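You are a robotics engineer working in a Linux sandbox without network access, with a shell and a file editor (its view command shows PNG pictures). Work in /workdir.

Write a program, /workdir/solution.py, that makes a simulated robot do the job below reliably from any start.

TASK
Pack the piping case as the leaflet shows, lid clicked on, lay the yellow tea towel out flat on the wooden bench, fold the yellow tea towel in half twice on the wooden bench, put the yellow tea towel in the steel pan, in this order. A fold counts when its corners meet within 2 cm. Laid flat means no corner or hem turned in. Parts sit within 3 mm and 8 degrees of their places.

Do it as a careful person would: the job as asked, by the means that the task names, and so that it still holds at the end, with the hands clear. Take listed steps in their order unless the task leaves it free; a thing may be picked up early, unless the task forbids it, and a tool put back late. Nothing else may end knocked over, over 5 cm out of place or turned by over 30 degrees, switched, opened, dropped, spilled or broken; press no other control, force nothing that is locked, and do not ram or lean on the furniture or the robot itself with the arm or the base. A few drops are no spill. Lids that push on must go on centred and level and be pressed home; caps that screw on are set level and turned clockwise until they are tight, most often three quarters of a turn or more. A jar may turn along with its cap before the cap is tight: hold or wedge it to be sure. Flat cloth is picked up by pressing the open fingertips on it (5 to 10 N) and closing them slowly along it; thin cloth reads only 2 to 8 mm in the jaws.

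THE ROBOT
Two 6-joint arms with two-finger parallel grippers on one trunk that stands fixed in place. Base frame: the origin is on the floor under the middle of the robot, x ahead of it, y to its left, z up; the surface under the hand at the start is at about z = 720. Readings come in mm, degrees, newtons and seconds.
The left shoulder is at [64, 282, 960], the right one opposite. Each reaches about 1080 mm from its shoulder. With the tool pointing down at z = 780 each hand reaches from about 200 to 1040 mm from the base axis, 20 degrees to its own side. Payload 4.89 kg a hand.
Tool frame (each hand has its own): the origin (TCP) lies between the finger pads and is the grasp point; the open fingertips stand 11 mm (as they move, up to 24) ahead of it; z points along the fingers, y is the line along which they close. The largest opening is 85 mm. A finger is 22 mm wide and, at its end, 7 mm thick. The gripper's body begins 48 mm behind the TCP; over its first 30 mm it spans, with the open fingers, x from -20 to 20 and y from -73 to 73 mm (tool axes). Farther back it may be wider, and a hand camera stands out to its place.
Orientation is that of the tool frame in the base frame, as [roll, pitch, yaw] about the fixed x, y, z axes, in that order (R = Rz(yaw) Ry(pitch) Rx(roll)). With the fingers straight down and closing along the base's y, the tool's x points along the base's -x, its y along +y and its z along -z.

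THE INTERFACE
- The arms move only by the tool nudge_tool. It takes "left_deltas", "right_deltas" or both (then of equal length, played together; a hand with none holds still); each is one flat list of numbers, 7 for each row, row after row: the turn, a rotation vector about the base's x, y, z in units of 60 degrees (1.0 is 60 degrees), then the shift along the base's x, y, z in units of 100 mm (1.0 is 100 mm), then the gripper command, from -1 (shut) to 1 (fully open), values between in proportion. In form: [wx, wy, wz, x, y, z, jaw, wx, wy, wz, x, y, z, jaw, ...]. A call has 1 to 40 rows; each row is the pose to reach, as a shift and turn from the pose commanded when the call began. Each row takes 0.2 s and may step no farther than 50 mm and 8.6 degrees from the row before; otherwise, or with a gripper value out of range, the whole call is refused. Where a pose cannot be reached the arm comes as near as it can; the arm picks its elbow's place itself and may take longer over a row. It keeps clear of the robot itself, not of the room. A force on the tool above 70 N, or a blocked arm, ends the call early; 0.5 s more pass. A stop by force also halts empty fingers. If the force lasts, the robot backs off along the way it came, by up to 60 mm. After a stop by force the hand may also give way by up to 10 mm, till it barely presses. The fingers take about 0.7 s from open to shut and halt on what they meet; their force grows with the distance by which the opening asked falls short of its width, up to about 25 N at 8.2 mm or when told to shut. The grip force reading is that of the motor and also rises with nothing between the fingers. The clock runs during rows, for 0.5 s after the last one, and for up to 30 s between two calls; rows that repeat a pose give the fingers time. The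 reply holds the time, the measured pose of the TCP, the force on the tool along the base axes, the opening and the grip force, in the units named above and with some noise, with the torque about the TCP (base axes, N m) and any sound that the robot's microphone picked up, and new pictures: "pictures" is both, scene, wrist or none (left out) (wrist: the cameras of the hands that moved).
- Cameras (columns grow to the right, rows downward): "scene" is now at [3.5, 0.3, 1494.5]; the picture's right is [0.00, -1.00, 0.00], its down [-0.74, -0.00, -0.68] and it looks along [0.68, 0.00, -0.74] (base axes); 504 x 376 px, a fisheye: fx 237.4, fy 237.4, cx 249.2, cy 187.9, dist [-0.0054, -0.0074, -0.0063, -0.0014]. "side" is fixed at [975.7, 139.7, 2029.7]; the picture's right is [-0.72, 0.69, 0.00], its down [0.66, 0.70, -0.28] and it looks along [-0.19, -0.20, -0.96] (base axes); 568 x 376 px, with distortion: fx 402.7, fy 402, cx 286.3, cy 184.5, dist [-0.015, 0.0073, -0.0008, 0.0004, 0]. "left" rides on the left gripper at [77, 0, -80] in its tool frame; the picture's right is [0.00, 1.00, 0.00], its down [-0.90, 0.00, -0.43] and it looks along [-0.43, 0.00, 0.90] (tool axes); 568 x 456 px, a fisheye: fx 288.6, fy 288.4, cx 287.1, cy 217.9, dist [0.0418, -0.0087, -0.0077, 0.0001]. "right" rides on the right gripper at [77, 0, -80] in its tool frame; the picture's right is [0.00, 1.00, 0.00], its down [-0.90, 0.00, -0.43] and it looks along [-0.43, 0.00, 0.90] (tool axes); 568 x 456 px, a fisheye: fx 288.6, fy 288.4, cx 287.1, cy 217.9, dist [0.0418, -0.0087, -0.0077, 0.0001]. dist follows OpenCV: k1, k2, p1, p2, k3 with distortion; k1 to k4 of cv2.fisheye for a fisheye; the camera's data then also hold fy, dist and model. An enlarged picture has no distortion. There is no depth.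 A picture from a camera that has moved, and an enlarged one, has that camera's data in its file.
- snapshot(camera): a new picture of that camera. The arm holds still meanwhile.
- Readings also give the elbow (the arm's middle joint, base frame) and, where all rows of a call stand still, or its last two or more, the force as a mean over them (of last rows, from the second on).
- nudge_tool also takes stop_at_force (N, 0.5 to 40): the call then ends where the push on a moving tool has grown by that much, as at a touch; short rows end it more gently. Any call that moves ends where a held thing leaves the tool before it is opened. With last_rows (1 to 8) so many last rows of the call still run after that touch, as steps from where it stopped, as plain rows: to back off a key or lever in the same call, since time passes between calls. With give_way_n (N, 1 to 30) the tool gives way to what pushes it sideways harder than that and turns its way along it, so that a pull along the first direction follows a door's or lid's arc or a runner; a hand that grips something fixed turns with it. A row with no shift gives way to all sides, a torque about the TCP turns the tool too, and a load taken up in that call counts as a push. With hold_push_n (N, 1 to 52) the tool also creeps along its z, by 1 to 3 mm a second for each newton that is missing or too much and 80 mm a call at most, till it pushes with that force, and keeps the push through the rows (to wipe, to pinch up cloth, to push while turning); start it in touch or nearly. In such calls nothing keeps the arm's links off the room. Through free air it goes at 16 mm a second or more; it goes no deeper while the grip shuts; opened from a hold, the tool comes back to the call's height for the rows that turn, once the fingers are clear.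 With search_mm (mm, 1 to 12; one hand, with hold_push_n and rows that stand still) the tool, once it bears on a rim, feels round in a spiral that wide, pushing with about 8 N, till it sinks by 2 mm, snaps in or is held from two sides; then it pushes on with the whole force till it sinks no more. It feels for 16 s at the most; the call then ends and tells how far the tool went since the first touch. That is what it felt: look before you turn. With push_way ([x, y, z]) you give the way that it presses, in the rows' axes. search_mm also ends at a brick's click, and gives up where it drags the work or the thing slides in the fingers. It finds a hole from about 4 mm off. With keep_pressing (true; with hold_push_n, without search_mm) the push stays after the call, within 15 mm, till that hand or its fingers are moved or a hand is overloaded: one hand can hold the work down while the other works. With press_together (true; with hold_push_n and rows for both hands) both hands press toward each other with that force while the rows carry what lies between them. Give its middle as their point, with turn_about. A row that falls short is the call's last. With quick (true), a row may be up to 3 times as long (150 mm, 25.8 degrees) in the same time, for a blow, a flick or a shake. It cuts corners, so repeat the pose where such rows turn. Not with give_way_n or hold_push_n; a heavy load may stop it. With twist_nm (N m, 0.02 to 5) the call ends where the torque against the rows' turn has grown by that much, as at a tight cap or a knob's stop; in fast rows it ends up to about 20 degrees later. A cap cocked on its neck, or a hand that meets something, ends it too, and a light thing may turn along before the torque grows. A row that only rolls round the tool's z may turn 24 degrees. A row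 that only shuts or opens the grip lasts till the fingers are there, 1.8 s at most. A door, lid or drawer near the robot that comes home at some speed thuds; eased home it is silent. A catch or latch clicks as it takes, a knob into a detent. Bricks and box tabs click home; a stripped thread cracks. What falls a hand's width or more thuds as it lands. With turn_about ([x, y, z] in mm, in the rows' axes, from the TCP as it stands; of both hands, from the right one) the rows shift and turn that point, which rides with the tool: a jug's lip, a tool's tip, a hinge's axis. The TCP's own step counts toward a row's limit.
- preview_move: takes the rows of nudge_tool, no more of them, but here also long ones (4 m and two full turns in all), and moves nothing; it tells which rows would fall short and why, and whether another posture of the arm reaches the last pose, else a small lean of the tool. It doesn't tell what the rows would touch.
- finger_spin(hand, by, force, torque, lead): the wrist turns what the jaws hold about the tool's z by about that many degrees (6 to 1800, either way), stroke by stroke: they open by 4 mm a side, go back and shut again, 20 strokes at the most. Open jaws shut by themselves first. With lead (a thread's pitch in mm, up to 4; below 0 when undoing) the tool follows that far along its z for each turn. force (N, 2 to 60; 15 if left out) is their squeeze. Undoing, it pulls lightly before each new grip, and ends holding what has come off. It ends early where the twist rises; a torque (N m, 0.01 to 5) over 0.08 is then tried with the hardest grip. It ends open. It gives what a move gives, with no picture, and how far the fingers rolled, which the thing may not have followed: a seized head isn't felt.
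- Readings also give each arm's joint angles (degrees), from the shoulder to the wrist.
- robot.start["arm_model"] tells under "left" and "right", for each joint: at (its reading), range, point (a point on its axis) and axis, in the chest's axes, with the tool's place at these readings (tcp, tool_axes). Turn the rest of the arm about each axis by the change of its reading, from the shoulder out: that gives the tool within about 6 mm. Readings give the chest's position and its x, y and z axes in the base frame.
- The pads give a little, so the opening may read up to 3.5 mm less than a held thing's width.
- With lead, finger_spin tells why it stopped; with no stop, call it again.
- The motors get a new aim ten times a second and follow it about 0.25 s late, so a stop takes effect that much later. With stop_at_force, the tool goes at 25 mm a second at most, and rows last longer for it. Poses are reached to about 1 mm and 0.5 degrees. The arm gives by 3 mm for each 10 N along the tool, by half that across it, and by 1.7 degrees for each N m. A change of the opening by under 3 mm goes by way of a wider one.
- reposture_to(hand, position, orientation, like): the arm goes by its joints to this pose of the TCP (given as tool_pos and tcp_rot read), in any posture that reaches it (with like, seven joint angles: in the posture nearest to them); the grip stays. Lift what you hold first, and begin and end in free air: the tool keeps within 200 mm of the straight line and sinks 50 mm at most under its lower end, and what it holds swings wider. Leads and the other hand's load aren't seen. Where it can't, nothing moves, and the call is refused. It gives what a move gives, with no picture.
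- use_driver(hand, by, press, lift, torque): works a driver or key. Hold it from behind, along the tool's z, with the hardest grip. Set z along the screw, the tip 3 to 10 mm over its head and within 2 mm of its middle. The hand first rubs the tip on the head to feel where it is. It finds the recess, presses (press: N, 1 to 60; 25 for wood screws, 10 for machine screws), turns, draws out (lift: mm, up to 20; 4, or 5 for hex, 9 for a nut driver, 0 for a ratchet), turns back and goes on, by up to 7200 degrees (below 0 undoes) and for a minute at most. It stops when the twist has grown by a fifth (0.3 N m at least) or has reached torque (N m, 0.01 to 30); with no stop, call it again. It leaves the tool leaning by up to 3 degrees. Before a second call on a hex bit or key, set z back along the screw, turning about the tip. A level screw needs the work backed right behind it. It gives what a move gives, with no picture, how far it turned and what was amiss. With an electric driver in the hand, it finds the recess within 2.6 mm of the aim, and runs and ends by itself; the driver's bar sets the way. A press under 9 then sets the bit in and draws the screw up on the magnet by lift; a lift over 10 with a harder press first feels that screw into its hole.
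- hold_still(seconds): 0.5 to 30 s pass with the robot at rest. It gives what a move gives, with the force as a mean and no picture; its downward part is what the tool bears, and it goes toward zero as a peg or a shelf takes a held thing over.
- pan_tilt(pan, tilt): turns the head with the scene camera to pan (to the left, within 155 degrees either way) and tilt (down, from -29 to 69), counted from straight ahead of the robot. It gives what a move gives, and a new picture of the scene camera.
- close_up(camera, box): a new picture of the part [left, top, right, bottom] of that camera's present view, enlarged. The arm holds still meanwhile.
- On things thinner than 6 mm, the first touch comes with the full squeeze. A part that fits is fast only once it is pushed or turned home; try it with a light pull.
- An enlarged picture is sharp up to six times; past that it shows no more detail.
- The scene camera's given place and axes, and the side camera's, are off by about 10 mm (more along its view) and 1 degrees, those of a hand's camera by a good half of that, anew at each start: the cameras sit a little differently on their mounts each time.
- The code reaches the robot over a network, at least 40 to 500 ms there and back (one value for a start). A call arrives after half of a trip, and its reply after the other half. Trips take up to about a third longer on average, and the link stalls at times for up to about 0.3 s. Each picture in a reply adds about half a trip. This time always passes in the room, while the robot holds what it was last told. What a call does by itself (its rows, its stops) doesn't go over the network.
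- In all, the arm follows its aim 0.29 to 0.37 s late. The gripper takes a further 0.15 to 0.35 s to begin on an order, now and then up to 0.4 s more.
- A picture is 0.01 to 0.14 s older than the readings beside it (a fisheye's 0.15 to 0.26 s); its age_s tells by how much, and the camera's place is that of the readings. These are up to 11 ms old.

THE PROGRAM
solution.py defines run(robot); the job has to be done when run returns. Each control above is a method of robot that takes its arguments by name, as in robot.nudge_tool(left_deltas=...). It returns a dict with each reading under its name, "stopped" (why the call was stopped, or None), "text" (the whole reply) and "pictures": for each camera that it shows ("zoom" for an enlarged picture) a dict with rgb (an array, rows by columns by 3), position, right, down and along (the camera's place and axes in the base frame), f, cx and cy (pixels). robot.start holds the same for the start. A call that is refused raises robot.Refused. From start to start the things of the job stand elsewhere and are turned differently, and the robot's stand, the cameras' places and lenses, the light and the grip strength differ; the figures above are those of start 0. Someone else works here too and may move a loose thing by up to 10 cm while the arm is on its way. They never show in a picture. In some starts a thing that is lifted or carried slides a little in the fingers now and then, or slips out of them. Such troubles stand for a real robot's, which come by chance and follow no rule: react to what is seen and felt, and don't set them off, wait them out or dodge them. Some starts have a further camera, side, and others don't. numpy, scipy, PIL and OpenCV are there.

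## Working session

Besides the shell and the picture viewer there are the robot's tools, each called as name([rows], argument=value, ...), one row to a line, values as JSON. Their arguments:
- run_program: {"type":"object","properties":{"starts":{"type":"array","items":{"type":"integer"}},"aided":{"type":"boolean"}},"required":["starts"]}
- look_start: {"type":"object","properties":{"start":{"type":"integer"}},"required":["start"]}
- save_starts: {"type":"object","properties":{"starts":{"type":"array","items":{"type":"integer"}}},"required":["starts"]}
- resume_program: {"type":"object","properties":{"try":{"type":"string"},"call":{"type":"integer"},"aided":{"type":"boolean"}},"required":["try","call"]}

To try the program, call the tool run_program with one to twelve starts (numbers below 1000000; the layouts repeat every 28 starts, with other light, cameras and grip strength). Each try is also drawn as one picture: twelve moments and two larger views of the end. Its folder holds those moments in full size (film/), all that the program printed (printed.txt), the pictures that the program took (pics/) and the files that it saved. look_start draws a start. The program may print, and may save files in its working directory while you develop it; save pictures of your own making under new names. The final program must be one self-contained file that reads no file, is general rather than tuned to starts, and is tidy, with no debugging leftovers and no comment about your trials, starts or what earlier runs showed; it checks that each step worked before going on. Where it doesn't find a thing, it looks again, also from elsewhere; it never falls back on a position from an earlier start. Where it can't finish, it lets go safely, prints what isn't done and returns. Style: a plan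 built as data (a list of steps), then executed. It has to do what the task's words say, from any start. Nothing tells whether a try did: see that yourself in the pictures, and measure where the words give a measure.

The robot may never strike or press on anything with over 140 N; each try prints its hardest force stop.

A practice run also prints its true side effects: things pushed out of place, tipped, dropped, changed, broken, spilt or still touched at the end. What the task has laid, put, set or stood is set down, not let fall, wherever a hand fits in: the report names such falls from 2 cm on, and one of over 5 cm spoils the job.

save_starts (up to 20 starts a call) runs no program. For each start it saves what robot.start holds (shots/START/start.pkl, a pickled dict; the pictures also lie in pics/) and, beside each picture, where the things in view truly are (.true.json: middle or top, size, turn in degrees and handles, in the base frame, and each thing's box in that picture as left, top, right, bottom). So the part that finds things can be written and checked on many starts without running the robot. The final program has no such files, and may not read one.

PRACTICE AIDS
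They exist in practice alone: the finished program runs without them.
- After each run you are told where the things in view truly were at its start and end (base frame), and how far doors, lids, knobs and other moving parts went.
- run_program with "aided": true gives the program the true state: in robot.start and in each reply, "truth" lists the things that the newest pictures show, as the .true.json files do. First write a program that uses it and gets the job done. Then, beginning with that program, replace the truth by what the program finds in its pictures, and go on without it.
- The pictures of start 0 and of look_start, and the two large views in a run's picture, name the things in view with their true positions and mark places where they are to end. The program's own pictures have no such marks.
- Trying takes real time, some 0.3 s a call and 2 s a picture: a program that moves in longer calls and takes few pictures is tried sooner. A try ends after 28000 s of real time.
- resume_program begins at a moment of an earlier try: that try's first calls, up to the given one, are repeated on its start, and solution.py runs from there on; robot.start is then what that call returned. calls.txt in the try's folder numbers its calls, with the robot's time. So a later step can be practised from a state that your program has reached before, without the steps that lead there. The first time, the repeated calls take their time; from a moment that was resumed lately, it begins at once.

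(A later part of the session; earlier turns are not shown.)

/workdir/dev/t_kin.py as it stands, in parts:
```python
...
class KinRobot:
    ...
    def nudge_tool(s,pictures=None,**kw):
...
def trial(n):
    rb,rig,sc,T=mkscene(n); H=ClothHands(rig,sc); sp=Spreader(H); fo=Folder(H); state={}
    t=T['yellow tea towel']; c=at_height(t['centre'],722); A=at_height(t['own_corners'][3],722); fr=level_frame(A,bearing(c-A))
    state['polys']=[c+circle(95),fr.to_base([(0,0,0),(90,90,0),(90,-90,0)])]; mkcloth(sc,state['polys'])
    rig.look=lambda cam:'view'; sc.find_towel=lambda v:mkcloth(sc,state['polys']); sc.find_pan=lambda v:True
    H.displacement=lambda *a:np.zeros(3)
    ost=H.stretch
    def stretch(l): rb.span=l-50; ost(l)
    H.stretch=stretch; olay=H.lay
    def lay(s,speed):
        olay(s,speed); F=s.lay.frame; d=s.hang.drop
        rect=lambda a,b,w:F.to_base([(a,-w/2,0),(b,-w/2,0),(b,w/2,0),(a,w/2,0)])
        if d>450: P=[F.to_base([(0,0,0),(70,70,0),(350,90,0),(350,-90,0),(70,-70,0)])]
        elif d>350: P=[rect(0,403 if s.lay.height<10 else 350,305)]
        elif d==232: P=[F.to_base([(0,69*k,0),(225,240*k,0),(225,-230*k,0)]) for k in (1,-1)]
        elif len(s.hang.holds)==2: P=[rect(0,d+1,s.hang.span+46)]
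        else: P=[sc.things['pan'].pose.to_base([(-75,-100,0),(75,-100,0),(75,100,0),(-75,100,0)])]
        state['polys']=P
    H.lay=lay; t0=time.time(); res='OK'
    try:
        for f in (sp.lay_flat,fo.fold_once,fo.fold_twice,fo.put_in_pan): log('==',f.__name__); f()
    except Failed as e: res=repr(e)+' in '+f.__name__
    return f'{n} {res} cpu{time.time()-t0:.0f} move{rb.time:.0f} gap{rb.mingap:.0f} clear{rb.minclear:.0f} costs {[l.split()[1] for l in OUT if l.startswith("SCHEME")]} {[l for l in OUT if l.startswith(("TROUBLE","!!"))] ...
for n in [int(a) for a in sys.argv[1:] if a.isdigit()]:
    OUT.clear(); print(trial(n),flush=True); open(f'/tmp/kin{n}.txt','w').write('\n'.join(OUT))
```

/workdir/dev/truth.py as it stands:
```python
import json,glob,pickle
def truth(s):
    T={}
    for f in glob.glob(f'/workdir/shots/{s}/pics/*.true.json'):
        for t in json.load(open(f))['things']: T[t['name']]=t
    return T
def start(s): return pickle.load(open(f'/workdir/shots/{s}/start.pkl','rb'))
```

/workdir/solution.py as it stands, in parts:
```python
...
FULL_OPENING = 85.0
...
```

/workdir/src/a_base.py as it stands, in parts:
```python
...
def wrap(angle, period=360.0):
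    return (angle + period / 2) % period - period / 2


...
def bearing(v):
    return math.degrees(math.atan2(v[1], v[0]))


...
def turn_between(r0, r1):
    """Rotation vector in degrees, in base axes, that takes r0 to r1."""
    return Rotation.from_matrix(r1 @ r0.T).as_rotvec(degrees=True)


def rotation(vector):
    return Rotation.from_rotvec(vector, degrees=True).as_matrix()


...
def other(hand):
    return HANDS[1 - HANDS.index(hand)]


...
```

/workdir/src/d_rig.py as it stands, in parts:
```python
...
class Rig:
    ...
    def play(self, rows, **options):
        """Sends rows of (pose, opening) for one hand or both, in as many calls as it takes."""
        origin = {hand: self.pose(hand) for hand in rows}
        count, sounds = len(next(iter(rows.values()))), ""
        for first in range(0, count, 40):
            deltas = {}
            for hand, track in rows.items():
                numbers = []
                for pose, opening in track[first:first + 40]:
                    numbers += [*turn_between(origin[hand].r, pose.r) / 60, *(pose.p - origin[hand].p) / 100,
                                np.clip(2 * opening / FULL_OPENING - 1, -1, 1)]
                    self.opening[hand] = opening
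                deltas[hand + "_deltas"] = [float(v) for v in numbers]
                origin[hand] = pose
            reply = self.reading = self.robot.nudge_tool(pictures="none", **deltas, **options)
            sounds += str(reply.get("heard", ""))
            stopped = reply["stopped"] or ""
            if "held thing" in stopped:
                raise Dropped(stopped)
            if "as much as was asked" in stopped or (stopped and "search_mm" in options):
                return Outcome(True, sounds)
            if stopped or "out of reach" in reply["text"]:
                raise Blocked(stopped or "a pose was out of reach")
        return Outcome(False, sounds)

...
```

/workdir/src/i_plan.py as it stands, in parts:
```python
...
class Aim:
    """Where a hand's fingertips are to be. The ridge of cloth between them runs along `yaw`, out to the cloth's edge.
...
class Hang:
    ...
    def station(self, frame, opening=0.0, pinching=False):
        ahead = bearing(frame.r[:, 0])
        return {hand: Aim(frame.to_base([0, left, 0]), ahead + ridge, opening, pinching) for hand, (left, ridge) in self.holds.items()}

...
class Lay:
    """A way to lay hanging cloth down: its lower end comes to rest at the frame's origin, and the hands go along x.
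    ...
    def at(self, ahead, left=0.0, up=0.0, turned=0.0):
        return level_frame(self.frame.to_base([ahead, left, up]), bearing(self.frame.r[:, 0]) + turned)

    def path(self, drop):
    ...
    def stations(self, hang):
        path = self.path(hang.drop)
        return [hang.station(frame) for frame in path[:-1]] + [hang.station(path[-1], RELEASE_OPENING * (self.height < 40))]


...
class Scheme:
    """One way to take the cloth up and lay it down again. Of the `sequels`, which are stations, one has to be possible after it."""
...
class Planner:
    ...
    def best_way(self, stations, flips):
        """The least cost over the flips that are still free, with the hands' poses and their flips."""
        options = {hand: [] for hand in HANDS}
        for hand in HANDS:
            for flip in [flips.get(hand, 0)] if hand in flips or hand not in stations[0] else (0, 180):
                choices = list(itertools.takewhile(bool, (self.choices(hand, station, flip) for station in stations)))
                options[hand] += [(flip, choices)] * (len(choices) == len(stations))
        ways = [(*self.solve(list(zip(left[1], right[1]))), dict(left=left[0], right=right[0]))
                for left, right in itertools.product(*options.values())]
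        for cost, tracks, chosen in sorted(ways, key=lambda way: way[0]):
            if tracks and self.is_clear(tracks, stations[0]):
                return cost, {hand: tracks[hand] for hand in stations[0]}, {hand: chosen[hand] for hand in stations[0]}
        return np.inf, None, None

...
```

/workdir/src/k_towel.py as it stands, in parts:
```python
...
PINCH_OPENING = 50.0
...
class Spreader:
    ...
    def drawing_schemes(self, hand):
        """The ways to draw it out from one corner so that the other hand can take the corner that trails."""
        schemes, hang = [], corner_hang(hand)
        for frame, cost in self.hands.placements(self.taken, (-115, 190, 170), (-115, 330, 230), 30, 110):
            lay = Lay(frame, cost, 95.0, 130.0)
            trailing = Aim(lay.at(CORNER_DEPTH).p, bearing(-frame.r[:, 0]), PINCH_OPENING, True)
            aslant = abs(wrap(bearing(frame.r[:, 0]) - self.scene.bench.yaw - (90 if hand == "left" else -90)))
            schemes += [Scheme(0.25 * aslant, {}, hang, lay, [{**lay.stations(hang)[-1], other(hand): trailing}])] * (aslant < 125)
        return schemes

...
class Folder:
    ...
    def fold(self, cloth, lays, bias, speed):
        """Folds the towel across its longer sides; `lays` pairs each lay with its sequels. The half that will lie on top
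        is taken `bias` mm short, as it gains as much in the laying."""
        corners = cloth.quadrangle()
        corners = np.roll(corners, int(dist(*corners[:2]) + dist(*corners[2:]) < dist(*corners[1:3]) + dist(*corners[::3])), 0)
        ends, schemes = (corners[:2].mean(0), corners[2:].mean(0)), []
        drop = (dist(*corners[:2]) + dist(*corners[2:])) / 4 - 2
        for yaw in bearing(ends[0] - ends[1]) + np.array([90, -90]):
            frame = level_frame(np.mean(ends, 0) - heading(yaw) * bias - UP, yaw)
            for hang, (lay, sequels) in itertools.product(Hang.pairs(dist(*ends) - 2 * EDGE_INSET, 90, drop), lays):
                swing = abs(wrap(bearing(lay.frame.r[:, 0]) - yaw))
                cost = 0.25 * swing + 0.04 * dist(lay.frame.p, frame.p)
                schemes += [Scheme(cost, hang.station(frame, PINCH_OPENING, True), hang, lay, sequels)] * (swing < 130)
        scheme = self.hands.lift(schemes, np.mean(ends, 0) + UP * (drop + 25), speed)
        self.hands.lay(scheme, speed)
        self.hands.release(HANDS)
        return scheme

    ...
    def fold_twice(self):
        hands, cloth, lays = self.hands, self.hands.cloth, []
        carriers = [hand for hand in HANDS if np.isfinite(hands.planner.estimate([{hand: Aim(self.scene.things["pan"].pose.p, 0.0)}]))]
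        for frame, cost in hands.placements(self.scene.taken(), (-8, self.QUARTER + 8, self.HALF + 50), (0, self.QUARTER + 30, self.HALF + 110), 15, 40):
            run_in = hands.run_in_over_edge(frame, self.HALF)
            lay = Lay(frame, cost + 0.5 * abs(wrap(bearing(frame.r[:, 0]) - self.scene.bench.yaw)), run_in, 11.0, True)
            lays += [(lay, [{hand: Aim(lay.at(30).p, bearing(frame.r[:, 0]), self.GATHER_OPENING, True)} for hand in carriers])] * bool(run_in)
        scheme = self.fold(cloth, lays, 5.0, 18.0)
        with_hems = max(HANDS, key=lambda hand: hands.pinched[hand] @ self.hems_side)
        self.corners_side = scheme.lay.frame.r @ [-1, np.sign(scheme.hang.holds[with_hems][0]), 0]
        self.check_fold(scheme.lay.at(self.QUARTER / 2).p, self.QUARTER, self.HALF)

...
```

```bash
cd /workdir && cat src/f_fit.py | head -60; cat exp/rec.py exp/c2.py dev/build.py dev/lib.py dev/mont.py
```

```text
# ---------------------------------------------------------------- finding shapes in pictures

def wood(view):
    return ramp(abs(view.hue - 31), 14, 10) * ramp(abs(view.saturation - 0.52), 0.34, 0.26) * ramp(view.brightness, 0.3, 0.45)


def pale(view):
    return ramp(view.saturation, 0.26, 0.18) * ramp(view.brightness, 0.5, 0.65)


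def dark_grey(view):
    return ramp(view.saturation, 0.36, 0.26) * ramp(view.brightness, 0.75, 0.6)


def colourless(view):
    return ramp(view.saturation, 0.28, 0.18)


def merged(views, sheet, measure):
    """A measure of the pictures on the sheet, as their mean by how steeply each looks; and where any of them sees."""
    points, total, weights = sheet.points(), np.zeros(sheet.shape), np.full(sheet.shape, 1e-9)
    for view in views:
        values, seen = view.flatten(sheet, measure(view).astype(np.float32))
        away = view.pose.p - points
        weight = seen * away[..., 2] ** 2 / np.sum(away ** 2, -1) ** 2 * 1e5
        total, weights = total + values * weight, weights + weight
    return (total / weights).astype(np.float32), weights > 1e-6


def patch(length, width, at=(0.0, 0.0)):
    return lambda x, y: (abs(x - at[0]) <= length / 2) & (abs(y - at[1]) <= width / 2)


def border(length, width, thickness):
    return lambda x, y: patch(length + 2 * thickness, width + 2 * thickness)(x, y) & ~patch(length, width)(x, y)


def match_stencil(views, area, measure, layers, radius, yaws, allowed=None):
    """Where on the area a shape fits best, as (x, y, yaw) and a score that is 1 for a perfect fit.

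    Each layer holds a height, the part of the shape in which the measure is high, and the part in which it is low.
    """
    maps = []
    for z, _, _ in layers:
        values, seen = merged(views, Sheet(Pose(at_height(area.frame.p, z), area.frame.r), area.size, area.scale), measure)
        maps.append(((values - 0.5) * seen).astype(np.float32))
    steps = np.arange(-int(radius / area.scale), int(radius / area.scale) + 1) * area.scale
    offsets = np.dstack(np.meshgrid(steps, steps)) @ area.frame.r[:2, :2].T
    possible = True if allowed is None else allowed(area.points())
    best = (-np.inf, None)
    for yaw in yaws:
        x, y = np.moveaxis(offsets @ turn(UP, yaw)[:2, :2], -1, 0)
        score = 0.0
        for image, (_, high, low) in zip(maps, layers):
            high, low = high(x, y), low(x, y)
            kernel = (high / high.sum() - low / low.sum()).astype(np.float32)
            score = score + cv2.filter2D(image, -1, kernel, borderType=cv2.BORDER_CONSTANT) / len(layers)
        row, column = np.unravel_index(np.argmax(np.where(possible, score, -1)), area.shape)
        if score[row, column] > best[0]:
            best = (float(score[row, column]), np.array([*area.to_base([column, row])[:2], yaw]))

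# ======== development only: logs every call, keeps readings beside pictures
import json as _json
_LOG=[]
def log(*a):
    if not _LOG: _LOG.append(open('log.txt','a'))
    print(*a,file=_LOG[0],flush=True)
def _js(o): return o.tolist() if hasattr(o,'tolist') else str(o)
class Rec:
    def __init__(s,robot):
        s._r=robot; s.start=robot.start; s.Refused=robot.Refused; s.truth={}; s.n=0; s.tag=''; s.last=robot.start; s.t0=time.time()
        s._take(robot.start); s.f=open('shots.jsonl','a')
    def _take(s,r):
        tr=r.get('truth')
        if tr:
            for t in (tr['things'] if isinstance(tr,dict) else tr): s.truth[t['name']]=t
        if 'left_tool_pos' in r: s.last=r
    def __getattr__(s,name):
        def call(**kw):
            t=time.time(); r=getattr(s._r,name)(**kw); s._take(r)
            if name!='preview_move': s.n+=1
            hands=[h for h in HANDS if h+'_deltas' in kw]
            odd=[f'{k}:{str(v)[:90]}' for k,v in r.items() if not k.startswith(('left_','right_','left joints','right joints','chest','head','stopped')) and k not in('text','pictures','time','truth')]
            log(f"#{s.n} t{r.get('time',0):.0f} r{time.time()-s.t0:.0f} {name[:5]}",kw.get('camera',''),*[f"{h[0]}{len(kw[h+'_deltas'])//7} {r[h+'_tool_pos']} F{r.get(h+'_mean force',r[h+'_ft_force'])} w{r[h+'_gripper_width']} g{r[h+'_finger_force']}" for h in hands],(r.get('stopped') or '')[:60],*odd)
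            for cam,p in (r.get('pictures') or {}).items():
                print(_json.dumps(dict(n=s.n,cam=cam,camera=kw.get('camera',cam),tag=s.tag,pic={k:v for k,v in p.items() if k!='rgb'},reading={k:v for k,v in s.last.items() if k.startswith(('left_','right_'))},truth=s.truth),default=_js),file=s.f,flush=True)
            return r
        return call
def report(robot,scene):
    T=robot.truth; o=[]
    for c in COLOURS:
        t=T.get(c+' piping tip')
        if t and c in scene.things: o.append(f"{c[:3]} {np.round(np.array(t['centre'])-scene.things[c].middle).astype(int)}"+(f" tilt{t['tilt']}" if t['tilt'] else ''))
        else: o.append(c+' ?')
    log('TIPS',*o)
    for n,k in (('piping case','case'),('case lid','lid'),('towel pan','pan'),('black pastry board','board')):
        if n in T and k in scene.things: t=T[n]; b=scene.things[k]; log('  ',k,np.round(b.pose.p[:2]-t.get('centre',t.get('top'))[:2],1),round(wrap(b.yaw-t['yaw'],180),1),t.get('foot_top_z'))
def run(robot):
    import traceback
    robot=Rec(robot); rig=Rig(robot); scene=Scene(rig); packer=Packer(rig,scene); closer=Closer(rig,scene)
    try:
        robot.tag='survey'; scene.survey(); report(robot,scene); log('mounts',{h:np.round(rig.mounts[h],2) for h in HANDS})
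        for c in COLOURS:
            robot.tag=c
            try: packer.pack_tip(c)
            except Failed as e: log('FAILED',repr(e))
        report(robot,scene)
        robot.tag='lid'; closer.close(); report(robot,scene)
    except Exception: log(traceback.format_exc())
import sys,glob
fs=sys.argv[1:]
src=sorted(glob.glob('/workdir/src/*.py'))
if fs and fs[0]=='-b': src=src[:2]; fs=fs[1:]
txt='\n\n'.join(open(f).read().rstrip('\n')+'\n' for f in src+['/workdir/exp/'+f+'.py' for f in fs])
open('/workdir/solution.py','w').write(txt); compile(txt,'solution.py','exec'); print(len(txt.splitlines()),'lines')
import sys,glob,json,pickle,os
sys.path.insert(0,'/workdir/dev')
from truth import truth,start
from mont import mont
for f in sorted(glob.glob('/workdir/src/*.py')): exec(compile(open(f).read(),f,'exec'))
def bgr(i): return np.ascontiguousarray(i[...,::-1])
def show(ims,cols,labels=None,size=None,out='/workdir/view/a.png'): cv2.imwrite(out,mont([bgr(i) if i.ndim==3 else i for i in ims],cols,labels,size))
def loadpic(png):
    d=json.load(open(png[:-3]+'json')); d['rgb']=bgr(cv2.imread(png)); return d
class Still:
    """fake robot that only returns the start pictures"""
    def __init__(s,n): s.start=start(n)
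    def snapshot(s,camera): return {'pictures':{camera:s.start['pictures'][camera]}}
def shots(run):
    out=[json.loads(l) for l in open(f'/workdir/runs/{run}/shots.jsonl')]
    pngs=[p for p in sorted(glob.glob(f'/workdir/runs/{run}/pics/*.png'),key=lambda p:int(os.path.basename(p).split('_')[0])) if not os.path.basename(p).startswith('000')]
    pngs=pngs[len(pngs)-len(out):] if len(pngs)>len(out) else pngs
    for d,p in zip(out,pngs):
        assert p.endswith(d['cam']+'.png'),(p,d['cam']); d['png']=p
    return [d for d in out if 'png' in d]
class Fake:
    def __init__(s,n): s.start=start(n%28)
def mkrig(run): return Rig(Fake(int(run.split('start')[1])))
def mkview(rig,d):
    rig.reading=d['reading']; p=dict(d['pic']); p['rgb']=bgr(cv2.imread(d['png'])); return rig.view_of(d['camera'],p)
import sys,cv2,numpy as np
def mont(ims,cols,labels=None,size=None):
    if size is None: size=(max(i.shape[1] for i in ims),max(i.shape[0] for i in ims))
    out=[]
    for k,i in enumerate(ims):
        if i.ndim==2: i=cv2.cvtColor(i,cv2.COLOR_GRAY2BGR)
        s=min(size[0]/i.shape[1],size[1]/i.shape[0])
        if s!=1: i=cv2.resize(i,None,fx=s,fy=s,interpolation=cv2.INTER_AREA if s<1 else cv2.INTER_CUBIC)
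        c=np.zeros((size[1],size[0],3),np.uint8); i=i[:size[1],:size[0]]; c[:i.shape[0],:i.shape[1]]=i
        if labels:
            cv2.putText(c,str(labels[k]),(3,14),0,0.5,(0,0,0),3);cv2.putText(c,str(labels[k]),(3,14),0,0.5,(255,255,255),1)
        out.append(c)
    while len(out)%cols: out.append(np.zeros_like(out[0]))
    return np.vstack([np.hstack(out[r:r+cols]) for r in range(0,len(out),cols)])
if __name__=='__main__':
    o,cols,w,h=sys.argv[1],int(sys.argv[2]),int(sys.argv[3]),int(sys.argv[4]); fs=sys.argv[5:]
    cv2.imwrite(o,mont([cv2.imread(f) for f in fs],cols,[f.split('/')[-1][:-4] for f in fs],(w,h)))
```

```bash
cd /workdir && python - <<'E'
import re
p='src/k_towel.py'; s=open(p).read()
s=s.replace("""            schemes += [Scheme(0.25 * aslant, {}, hang, lay, [{**lay.stations(hang)[-1], other(hand): trailing}])] * (aslant < 125)
""","""            if aslant < 125:
                schemes.append(Scheme(0.25 * aslant, {}, hang, lay, [{**lay.stations(hang)[-1], other(hand): trailing}]))
""")
s=s.replace("""                schemes += [Scheme(cost, hang.station(frame, PINCH_OPENING, True), hang, lay, sequels)] * (swing < 130)
""","""                if swing < 130:
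                    schemes.append(Scheme(cost, hang.station(frame, PINCH_OPENING, True), hang, lay, sequels))
""")
s=s.replace("""            lay = Lay(frame, cost + 0.5 * abs(wrap(bearing(frame.r[:, 0]) - self.scene.bench.yaw)), run_in, 11.0, True)
            lays += [(lay, [{hand: Aim(lay.at(30).p, bearing(frame.r[:, 0]), self.GATHER_OPENING, True)} for hand in carriers])] * bool(run_in)
""","""            if run_in:
                lay = Lay(frame, cost + 0.5 * abs(wrap(bearing(frame.r[:, 0]) - self.scene.bench.yaw)), run_in, 11.0, True)
                lays.append((lay, [{hand: Aim(lay.at(30).p, bearing(frame.r[:, 0]), self.GATHER_OPENING, True)} for hand in carriers]))
""")
open(p,'w').write(s)
p='src/i_plan.py'; s=open(p).read()
s=s.replace("""                options[hand] += [(flip, choices)] * (len(choices) == len(stations))
""","""                if len(choices) == len(stations):
                    options[hand].append((flip, choices))
""")
open(p,'w').write(s)
E
export OMP_NUM_THREADS=1 OPENBLAS_NUM_THREADS=1; (timeout 560 python dev/t_kin.py 0 2 4 6 8 10 12 14 16 18 20 22 24 26 > /tmp/k_even.txt 2>&1 &) ; timeout 560 python dev/t_kin.py 1 3 5 7 9 11 13 15 17 19 21 23 25 27 > /tmp/k_odd.txt 2>&1; cat /tmp/k_even.txt /tmp/k_odd.txt | cut -c1-330
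```

```text
Traceback (most recent call last):
  File "/workdir/dev/t_kin.py", line 75, in <module>
    OUT.clear(); print(trial(n),flush=True); open(f'/tmp/kin{n}.txt','w').write('\n'.join(OUT))
                       ~~~~~^^^
  File "/workdir/dev/t_kin.py", line 71, in trial
    for f in (sp.lay_flat,fo.fold_once,fo.fold_twice,fo.put_in_pan): log('==',f.__name__); f()
                                                                                           ~^^
  File "/workdir/src/k_towel.py", line 269, in fold_twice
    scheme = self.fold(cloth, lays, 5.0, 18.0)
  File "/workdir/src/k_towel.py", line 239, in fold
    scheme = self.hands.lift(schemes, np.mean(ends, 0) + UP * (drop + 25), speed)
  File "/workdir/src/j_hands.py", line 153, in lift
    self.pinch(hand, scheme)
    ~~~~~~~~~~^^^^^^^^^^^^^^
  File "/workdir/src/j_hands.py", line 94, in pinch
    rig.travel(hand, tool.shifted(UP * HOVER), opening=aim.opening, settle=1)
    ~~~~~~~~~~^^^^^^^^^^^^^^^^^^^^^^^^^^^^^^^^^^^^^^^^^^^^^^^^^^^^^^^^^^^^^^^
  File "/workdir/src/d_rig.py", line 191, in travel
    self.move({hand: path}, speed, opening, settle)
    ~~~~~~~~~^^^^^^^^^^^^^^^^^^^^^^^^^^^^^^^^^^^^^^
  File "/workdir/src/d_rig.py", line 141, in move
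    return self.play(rows, **options)
           ~~~~~~~~~^^^^^^^^^^^^^^^^^
  File "/workdir/src/d_rig.py", line 115, in play
    reply = self.reading = self.robot.nudge_tool(pictures="none", **deltas, **options)
                           ~~~~~~~~~~~~~~~~~~~~~^^^^^^^^^^^^^^^^^^^^^^^^^^^^^^^^^^^^^^
  File "/workdir/dev/t_kin.py", line 19, in nudge_tool
    assert np.linalg.norm(st[:,3:6],axis=1).max()<=.5001 and np.linalg.norm(st[:,:3],axis=1).max()*60<=8.61+.5,('step',st)
           ^^^^^^^^^^^^^^^^^^^^^^^^^^^^^^^^^^^^^^^^^^^^^^^^^^^^^^^^^^^^^^^^^^^^^^^^^^^^^^^^^^^^^^^^^^^^^^^^^^^
AssertionError: ('step', array([[-0. ,  0. , -0. ,  0.1,  0. ,  0. ,  0.2],
       [ 0. ,  0. , -0.1,  0.2, -0. ,  0. ,  0. ],
       [ 0. ,  0. , -0.1,  0.2, -0. ,  0. ,  0. ],
       [ 0. , -0. , -0.1,  0.2, -0. ,  0. ,  0. ],
       [-0. ,  0. , -0.1,  0.3, -0.1,  0. ,  0. ],
       [-0. , -0. , -0.1,  0.3, -0.1, -0. ,  0. ],
       [ 0. , -0. , -0.1,  0.3, -0.1, -0. ,  0. ],
       [-0. ,  0. , -0.1,  0.3, -0.1, -0. ,  0. ],
       [ 0. , -0. , -0.1,  0.3, -0.1, -0. ,  0. ],
       [ 0. , -0. , -0.1,  0.3, -0.2, -0.1,  0. ],
       [-0. ,  0. , -0.1,  0.3, -0.2, -0.1,  0. ],
       [ 0. ,  0. , -0.1,  0.2, -0.2, -0.1,  0. ],
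       [ 0. , -0. , -0.1,  0.2, -0.2, -0.1,  0. ],
       [-0. ,  0. , -0.1,  0.2, -0.3, -0.1,  0. ],
       [-0. ,  0. , -0.1,  0.2, -0.3, -0.1,  0. ],
       [ 0. ,  0. , -0.1,  0.2, -0.3, -0.1,  0. ],
       [ 0. , -0. , -0.1,  0.2, -0.3, -0.1,  0. ],
       [-0. ,  0. , -0.1,  0.1, -0.3, -0.2,  0. ],
       [ 0. , -0. , -0.1,  0.1, -0.3, -0.2,  0. ],
       [-0. , -0. , -0.1,  0.1, -0.4, -0.2,  0. ],
       [ 0. ,  0. , -0.1,  0.1, -0.4, -0.2,  0. ],
       [-0. ,  0. , -0.1,  0. , -0.4, -0.2,  0. ],
       [ 0. , -0. , -0.1,  0. , -0.4, -0.2,  0. ],
       [-0. , -0. , -0.1, -0. , -0.4, -0.2,  0. ],
       [-0. ,  0. , -0.1, -0. , -0.4, -0.2,  0. ],
       [ 0. , -0. ,  5.9, -0.1, -0.4, -0.2,  0. ],
       [ 0. , -0. , -0.1, -0.1, -0.4, -0.2,  0. ],
       [-0. ,  0. , -0.1, -0.1, -0.3, -0.2,  0. ],
       [ 0. ,  0. , -0. , -0.1, -0.1, -0.1,  0. ],
       [ 0. ,  0. ,  0. ,  0. ,  0. ,  0. ,  0. ]]))
```

```bash
cd /workdir && python - <<'E'
p='src/d_rig.py'; s=open(p).read()
old=s[s.index("        origin = {hand: self.pose(hand) for hand in rows}\n        count, sounds"):s.index("            reply = self.reading = self.robot.nudge_tool(")]
new='''        origin = {hand: self.pose(hand) for hand in rows}
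        count, done, sounds = len(next(iter(rows.values()))), 0, ""
        while done < count:
            first, done = done, done + 1
            while done < min(count, first + 40) and all(
                    np.linalg.norm(turn_between(origin[hand].r, rows[hand][done][0].r)) < 160 for hand in rows):
                done += 1
            deltas = {}
            for hand, track in rows.items():
                numbers = []
                for pose, opening in track[first:done]:
                    numbers += [*turn_between(origin[hand].r, pose.r) / 60, *(pose.p - origin[hand].p) / 100,
                                np.clip(2 * opening / FULL_OPENING - 1, -1, 1)]
                    self.opening[hand] = opening
                deltas[hand + "_deltas"] = [float(v) for v in numbers]
                origin[hand] = pose
'''
s=s.replace(old,new); open(p,'w').write(s)
p='dev/t_kin.py'; s=open(p).read()
s=s.replace("np.linalg.norm(st[:,:3],axis=1).max()*60<=8.61+.5,('step',st)","max(np.linalg.norm(turn_between(rotation(a*60),rotation(b*60))) for a,b in zip(np.vstack([np.zeros(3),D[:-1,:3]]),D[:,:3]))<=8.6,('step',st)")
s=s.replace("    except Failed as e: res=repr(e)+' in '+f.__name__","    except Failed as e: res=repr(e)+' in '+f.__name__\n    except Exception:\n        import traceback; res=traceback.format_exc()[-500:]")
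open(p,'w').write(s)
E
cat /tmp/k_even.txt | head -3 | cut -c1-300
cat > dev/kinall.sh <<'E'
#!/bin/bash
# usage: kinall.sh N...
export OMP_NUM_THREADS=1 OPENBLAS_NUM_THREADS=1
cd /workdir; printf '%s\n' "$@" | xargs -P2 -n1 python dev/t_kin.py 2>&1 | cut -c1-420 | sort -n
E
chmod +x dev/kinall.sh; time dev/kinall.sh 0 1 2 3
```

```text
Traceback (most recent call last):
  File "/workdir/dev/t_kin.py", line 75, in <module>
    OUT.clear(); print(trial(n),flush=True); open(f'/tmp/kin{n}.txt','w').write('\n'.join(OUT))
0 OK cpu23 move282 gap31 clear25 costs ['46', '48', '77', '0', '27', '88', '8'] []
1 Blocked('the right hand has no clear way') in fold_twice cpu23 move213 gap55 clear17 costs ['42', '7', '92', '32', '30', '94'] []
2 OK cpu15 move285 gap30 clear8 costs ['56', '92', '200', '153', '157', '120', '8'] []
3 OK cpu20 move282 gap27 clear8 costs ['66', '70', '38', '129', '28', '96', '8'] []
real	0m43.595s
user	1m15.586s
sys	0m3.442s
```

```bash
cd /workdir && (nohup dev/kinall.sh $(seq 4 27) > /tmp/kall.txt 2>&1 &); grep -n "def clear_tips" -A22 exp/e0lib.py; sed -n 1,30p exp/e0lib.py | cut -c1-220; python - <<'E'
import sys; sys.path.insert(0,'dev')
from truth import truth
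T=truth(0); print(list(T)); print(T['yellow tea towel']); print(T['red piping tip'])
E
```

```text
83:    def clear_tips(s):
84-        B=s.truth['black pastry board']['centre'] if 'black pastry board' in s.truth else None
85-        L=np.array(s.truth['case lid']['centre']); Bn=np.array(s.truth['wooden bench']['top'])
86-        tips={n:np.array(t['centre']) for n,t in s.truth.items() if 'piping tip' in n}
87-        spots=[Bn+[dx,560,0] for dx in (-290,-240,-190,-140,-90,-40,10,60)]
88-        spots=[q for q in spots if all(dist(q[:2],t[:2])>40 for t in tips.values())]
89-        for n,t in tips.items():
90-            if t[1]-Bn[1]<240 and spots:
91-                q=spots.pop(0); yaw=0
92-                P=s.tool('left',at_height(t,t[2]+6 if t[2]>735 else 746),yaw); Q=Pose(at_height(q,P.p[2]-(8 if t[2]>745 else 0)+1),P.r)
93-                s.move({'left':[(s.tool('left',P.p+[0,0,130],0),55),(P.shifted([0,0,50]),55),(P,55,4),(None,55,2),(None,0,1),(None,0,4),(P.shifted([0,0,50]),0),(s.tool('left',P.p+[0,0,130],0),0),(Q.shifted([0,0,130]),0),(Q,0,6),(None,0,2),(None,45,4),(Q.shifted([0,0,130]),45)]})

_LOG=[]
def log(*a):
    if not _LOG: _LOG.append(open('log.txt','a'))
    print(*a,file=_LOG[0],flush=True)

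class R0:
    def __init__(s, robot):
        s.robot=robot; s.last=robot.start; s.jaw={h:(85. if robot.start[h+'_gripper_width']>8 else 0.) for h in HANDS}
        for h in HANDS:
            if s.jaw[h]: s.jaw[h]=robot.start[h+'_gripper_width']
        s.arm={h:Arm(h,robot.start) for h in HANDS}; s.t0=time.time(); s.truth={}; s.take(robot.start)
    def take(s,r):
        if 'left_tool_pos' in r: s.last=r
        tr=r.get('truth')
        if tr:
            for t in (tr['things'] if isinstance(tr,dict) else tr): s.truth[t['name']]=t
        return r
    def pose(s,h):
        return Pose(np.array(s.last[h+'_tool_pos']),Rotation.from_euler('xyz',s.last[h+'_tcp_rot'],degrees=True).as_matrix())
    def move(s,paths,speed=45,spin=8,settle=0,pictures='none',**kw):
        # paths: hand -> list of (Pose, jaw or None[, minrows])
        cur={h:s.pose(h) for h in paths}; st=dict(cur); rows={h:[] for h in paths}
        for k in range(len(next(iter(paths.values())))):
            n=1
            for h in paths:
                w=paths[h][k]; P=w[0] or cur[h]
                n=max(n,math.ceil(dist(P.p,cur[h].p)/speed),math.ceil(np.linalg.norm(turn_between(cur[h].r,P.r))/spin),w[2] if len(w)>2 else 1)
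            for h in paths:
                w=paths[h][k]; P=w[0] or cur[h]; j0=s.jaw[h]; j1=j0 if w[1] is None else w[1]
['piping case', 'red piping tip', 'orange piping tip', 'yellow piping tip', 'green piping tip', 'teal piping tip', 'blue piping tip', 'purple piping tip', 'pink piping tip', 'brown piping tip', 'case lid', 'yellow tea towel', 'wooden bench', 'towel pan', 'steel pan', 'black pastry board']
{'name': 'yellow tea towel', 'centre': [749.0, -59.0, 742.0], 'corners': [[664.0, -95.0, 721.0], [782.0, -186.0, 752.0], [873.0, 30.0, 721.0], [689.0, 22.0, 767.0]], 'top_z': 788.0, 'own_corners': [[742.0, -10.0, 721.0], [664.0, -95.0, 721.0], [774.0, -170.0, 721.0], [873.0, 30.0, 721.0]], 'lies_open': 0.29, 'box': [51, 185, 155, 288]}
{'name': 'red piping tip', 'centre': [707.0, 393.0, 741.0], 'size': [24.0, 24.0, 43.0], 'yaw': -164.0, 'tilt': 0, 'foot_top_z': [720.0, 763.0], 'box': [337, 206, 353, 227]}
```

```bash
cd /workdir && cat /tmp/kall.txt; grep -il "moved\b\|someone" runs/*/* 2>/dev/null | head; ls runs/012_start33; cat runs/012_start33/calls.txt | head -5
```

```text
runs/010_start0/solution.py
runs/010_start1/solution.py
runs/010_start11/solution.py
runs/010_start18/solution.py
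runs/010_start2/solution.py
runs/010_start21/solution.py
runs/010_start22/solution.py
runs/010_start26/solution.py
runs/010_start4/solution.py
runs/010_start7/solution.py
calls.txt
film
film.png
log.txt
pics
printed.txt
shots.jsonl
solution.py
1 1.9 s nudge_tool
2 5.0 s nudge_tool
3 8.1 s nudge_tool
4 8.3 s snapshot
5 10.6 s nudge_tool
```

```bash
cd /workdir && sleep 200; cat /tmp/kall.txt; ps aux | grep t_kin | head -4
```

```text
agent     5916  0.0  0.0   3528  2376 ?        S    01:50   0:00 xargs -P2 -n1 python dev/t_kin.py
agent     5996  0.0  0.0   4320  2688 ?        S    01:54   0:00 grep t_kin
```

```bash
cd /workdir && sleep 75; cat /tmp/kall.txt; cat /tmp/kin1.txt | cut -c1-260
```

```text
== lay_flat
FLAT? [163. 167. 221. 223.] [27.6 20.6 26.4 23.2] 27.6 0.28 93 1.0
HEMS [([899, -56], -16, np.float64(5.4)), ([914, 64], 38, np.float64(0.2)), ([788, 78], 92, np.float64(4.9))] 0
CORNERS [([914, 64], 38, np.float64(0.2)), ([788, 78], 92, np.float64(4.9)), ([899, -56], -16, np.float64(5.4))]
  plan 40 40 [61, 79, 42, 60]
SCHEME 42 {'right': ([884, 40, 721], 38)} [142.  72.] -90  130.0 {'r': [10, 12, 12, 12, 12, 12, 24, 24, 24, 24, 12, 0, 0, 0]}
ENDS [([-2, -1], np.float64(0.3))]
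  plan 732 379 [18, 7, 236, 232]
SCHEME 7 {'left': ([715, -4, 721], 90)} [ 38. -40.] 0 edge 45.0 {'r': [0, 0, 0, 0, 0, 0, 0, 0, 0, 0, 0], 'l': [0, 0, 0, 0, 0, 0, 0, 0, 0, 0, 0]}
  span 428 expected 429
NEXT left [([226, -238], np.float64(2.3), 453), ([225, 240], np.float64(2.3), 53), ([-2, 69], np.float64(0.2), 260), ([-2, -70], np.float64(0.3), 356)]
  plan 426 212 [92, 98, 104, 104]
SCHEME 92 {'right': ([647, -16, 721], 172)} [238.  32.] -180  22.0 {'l': [0, 0, 0, 12, 12, 12, 12, 0, 0, 0, 0], 'r': [0, 0, 0, 0, 12, 12, 12, 0, 0, 0, 0]}
  span 248 expected 251
FLAT? [308. 308. 318. 318.] [-0.6  3.4  3.4  3.4] 142.8 0.797 -77 0.745
HEMS [([812, -162], -45, np.float64(0.2)), ([812, 146], 45, np.float64(0.2))] 1
  plan 136 136 [32, 53, 53, 52]
SCHEME 32 {'left': ([785, 119, 721], 45), 'right': ([785, -135, 721], -45)} [22. 24.] 0 edge 7.0 {'l': [0, 0, 0, 0, 0, 0, 0, 0, 0, 12, 12], 'r': [0, 0, 0, 0, 0, 0, 0, 0, 0, 12, 12]}
  span 249 expected 251
FLAT? [308. 308. 406. 406.] [ 3.4  3.4 -0.6  4.2] 4.2 1.017 21 1.0
== fold_once
  plan 626 495 [30, 44, 37, 45]
SCHEME 30 {'left': ([797, 116, 721], -270), 'right': ([797, -148, 721], -90)} [238. -32.] -180  6.0 {'l': [0, 0, 0, 0, 0, 0, 0, 0, 0, 0], 'r': [0, 0, 0, 0, 0, 0, 0, 0, 0, 0]}
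FOLD? [204. 204. 312. 312.] [ 4.2 -0.6  4.2 -0.6]
== fold_twice
  plan 124 124 [94, 282, 94, 94]
SCHEME 94 {'left': ([790, -67, 721], 0), 'right': ([630, -67, 721], -180)} [ 46. -16.] 0 edge 11.0 {'l': [0, 0, 0, 0, 0, 0, 0, 0, 0, 0, 0, 0, 0], 'r': [20, 24, 24, 24, 24, 12, 0, 0, 0, 0, 0, 0, 0]}
```

```bash
cd /workdir && sleep 30; cat /tmp/kall.txt
```

```text
4 Blocked('there is no way to lay the towel down') in fold_twice cpu16 move218 gap23 clear14 costs ['34', '61', '82', '158', '46', '113'] []
5 Blocked('the right hand has no clear way') in fold_twice cpu23 move220 gap31 clear26 costs ['45', '28', '33', '129', '30', '97'] []
6 OK cpu27 move282 gap27 clear7 costs ['5', '34', '64', '6', '27', '195', '7'] []
7 Failed('the towel does not lie flat') in lay_flat cpu95 move589 gap2 clear20 costs ['58', '59', '56', '59', '56', '59', '56', '59', '56', '59', '56', '59', '56', '59', '56', '59', '56', '59', '56', '59'] ["TROUBLE Unreachable('the hands have no way to take the towel')", "TROUBLE Unreachable('the hands have no way to take the towel')"]
8 Blocked('the right hand has no clear way') in fold_twice cpu19 move214 gap30 clear26 costs ['53', '49', '99', '52', '31', '94'] []
9 OK cpu26 move300 gap45 clear11 costs ['55', '102', '60', '42', '26', '248', '6'] []
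10 Blocked('the right hand has no clear way') in fold_twice cpu21 move213 gap64 clear8 costs ['46', '40', '30', '138', '28', '95'] []
11 OK cpu24 move280 gap38 clear15 costs ['7', '29', '58', '3', '26', '83', '7'] []
12 OK cpu19 move274 gap25 clear5 costs ['89', '58', '42', '128', '30', '97', '7'] []
13 OK cpu24 move288 gap32 clear17 costs ['15', '18', '72', '3', '27', '83', '8'] []
14 OK cpu20 move291 gap26 clear5 costs ['59', '58', '39', '129', '30', '96', '6'] []
15 OK cpu22 move280 gap27 clear25 costs ['56', '32', '65', '0', '28', '92', '9'] []
16 OK cpu20 move290 gap32 clear10 costs ['67', '41', '91', '31', '29', '93', '11'] []
17 OK cpu23 move280 gap27 clear25 costs ['58', '60', '70', '6', '26', '88', '9'] []
18 OK cpu17 move282 gap35 clear23 costs ['31', '43', '28', '142', '28', '76', '7'] []
19 OK cpu24 move281 gap35 clear10 costs ['26', '20', '105', '0', '28', '86', '7'] []
20 OK cpu22 move286 gap15 clear16 costs ['34', '48', '43', '139', '29', '91', '7'] []
21 Failed('the towel does not lie flat') in lay_flat cpu130 move769 gap-49 clear30 costs ['26', '62', '286', '91', '26', '62', '286', '91', '26', '62', '286', '91', '26', '62', '286', '91', '26', '62', '286', '91', '26', '62', '286', '91', '26', '62', '286', '91', '26', '62', '286', '91', '26', '62', '286', '91', '26', '62', '286', '91'] ["TROUBLE Blocked('the left hand has no clear way')", "TROUBLE Blocked('the left
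22 Failed('the towel does not lie flat') in lay_flat cpu9 move13 gap328 clear72 costs [] ["TROUBLE Unreachable('no corner of the towel is within reach')", "TROUBLE Unreachable('no corner of the towel is within reach')"]
23 OK cpu23 move279 gap23 clear8 costs ['49', '27', '97', '52', '30', '95', '9'] []
24 Blocked('the right hand has no clear way') in fold_twice cpu24 move212 gap30 clear26 costs ['46', '24', '33', '128', '30', '97'] []
25 OK cpu30 move288 gap16 clear20 costs ['27', '50', '57', '10', '26', '87', '7'] []
26 OK cpu23 move288 gap23 clear4 costs ['75', '182', '349', '272', '216', '224', '34'] []
27 Unreachable('the hands have no way to take the towel') in fold_twice cpu20 move195 gap49 clear2 costs ['24', '127', '165', '119', '73'] []
```

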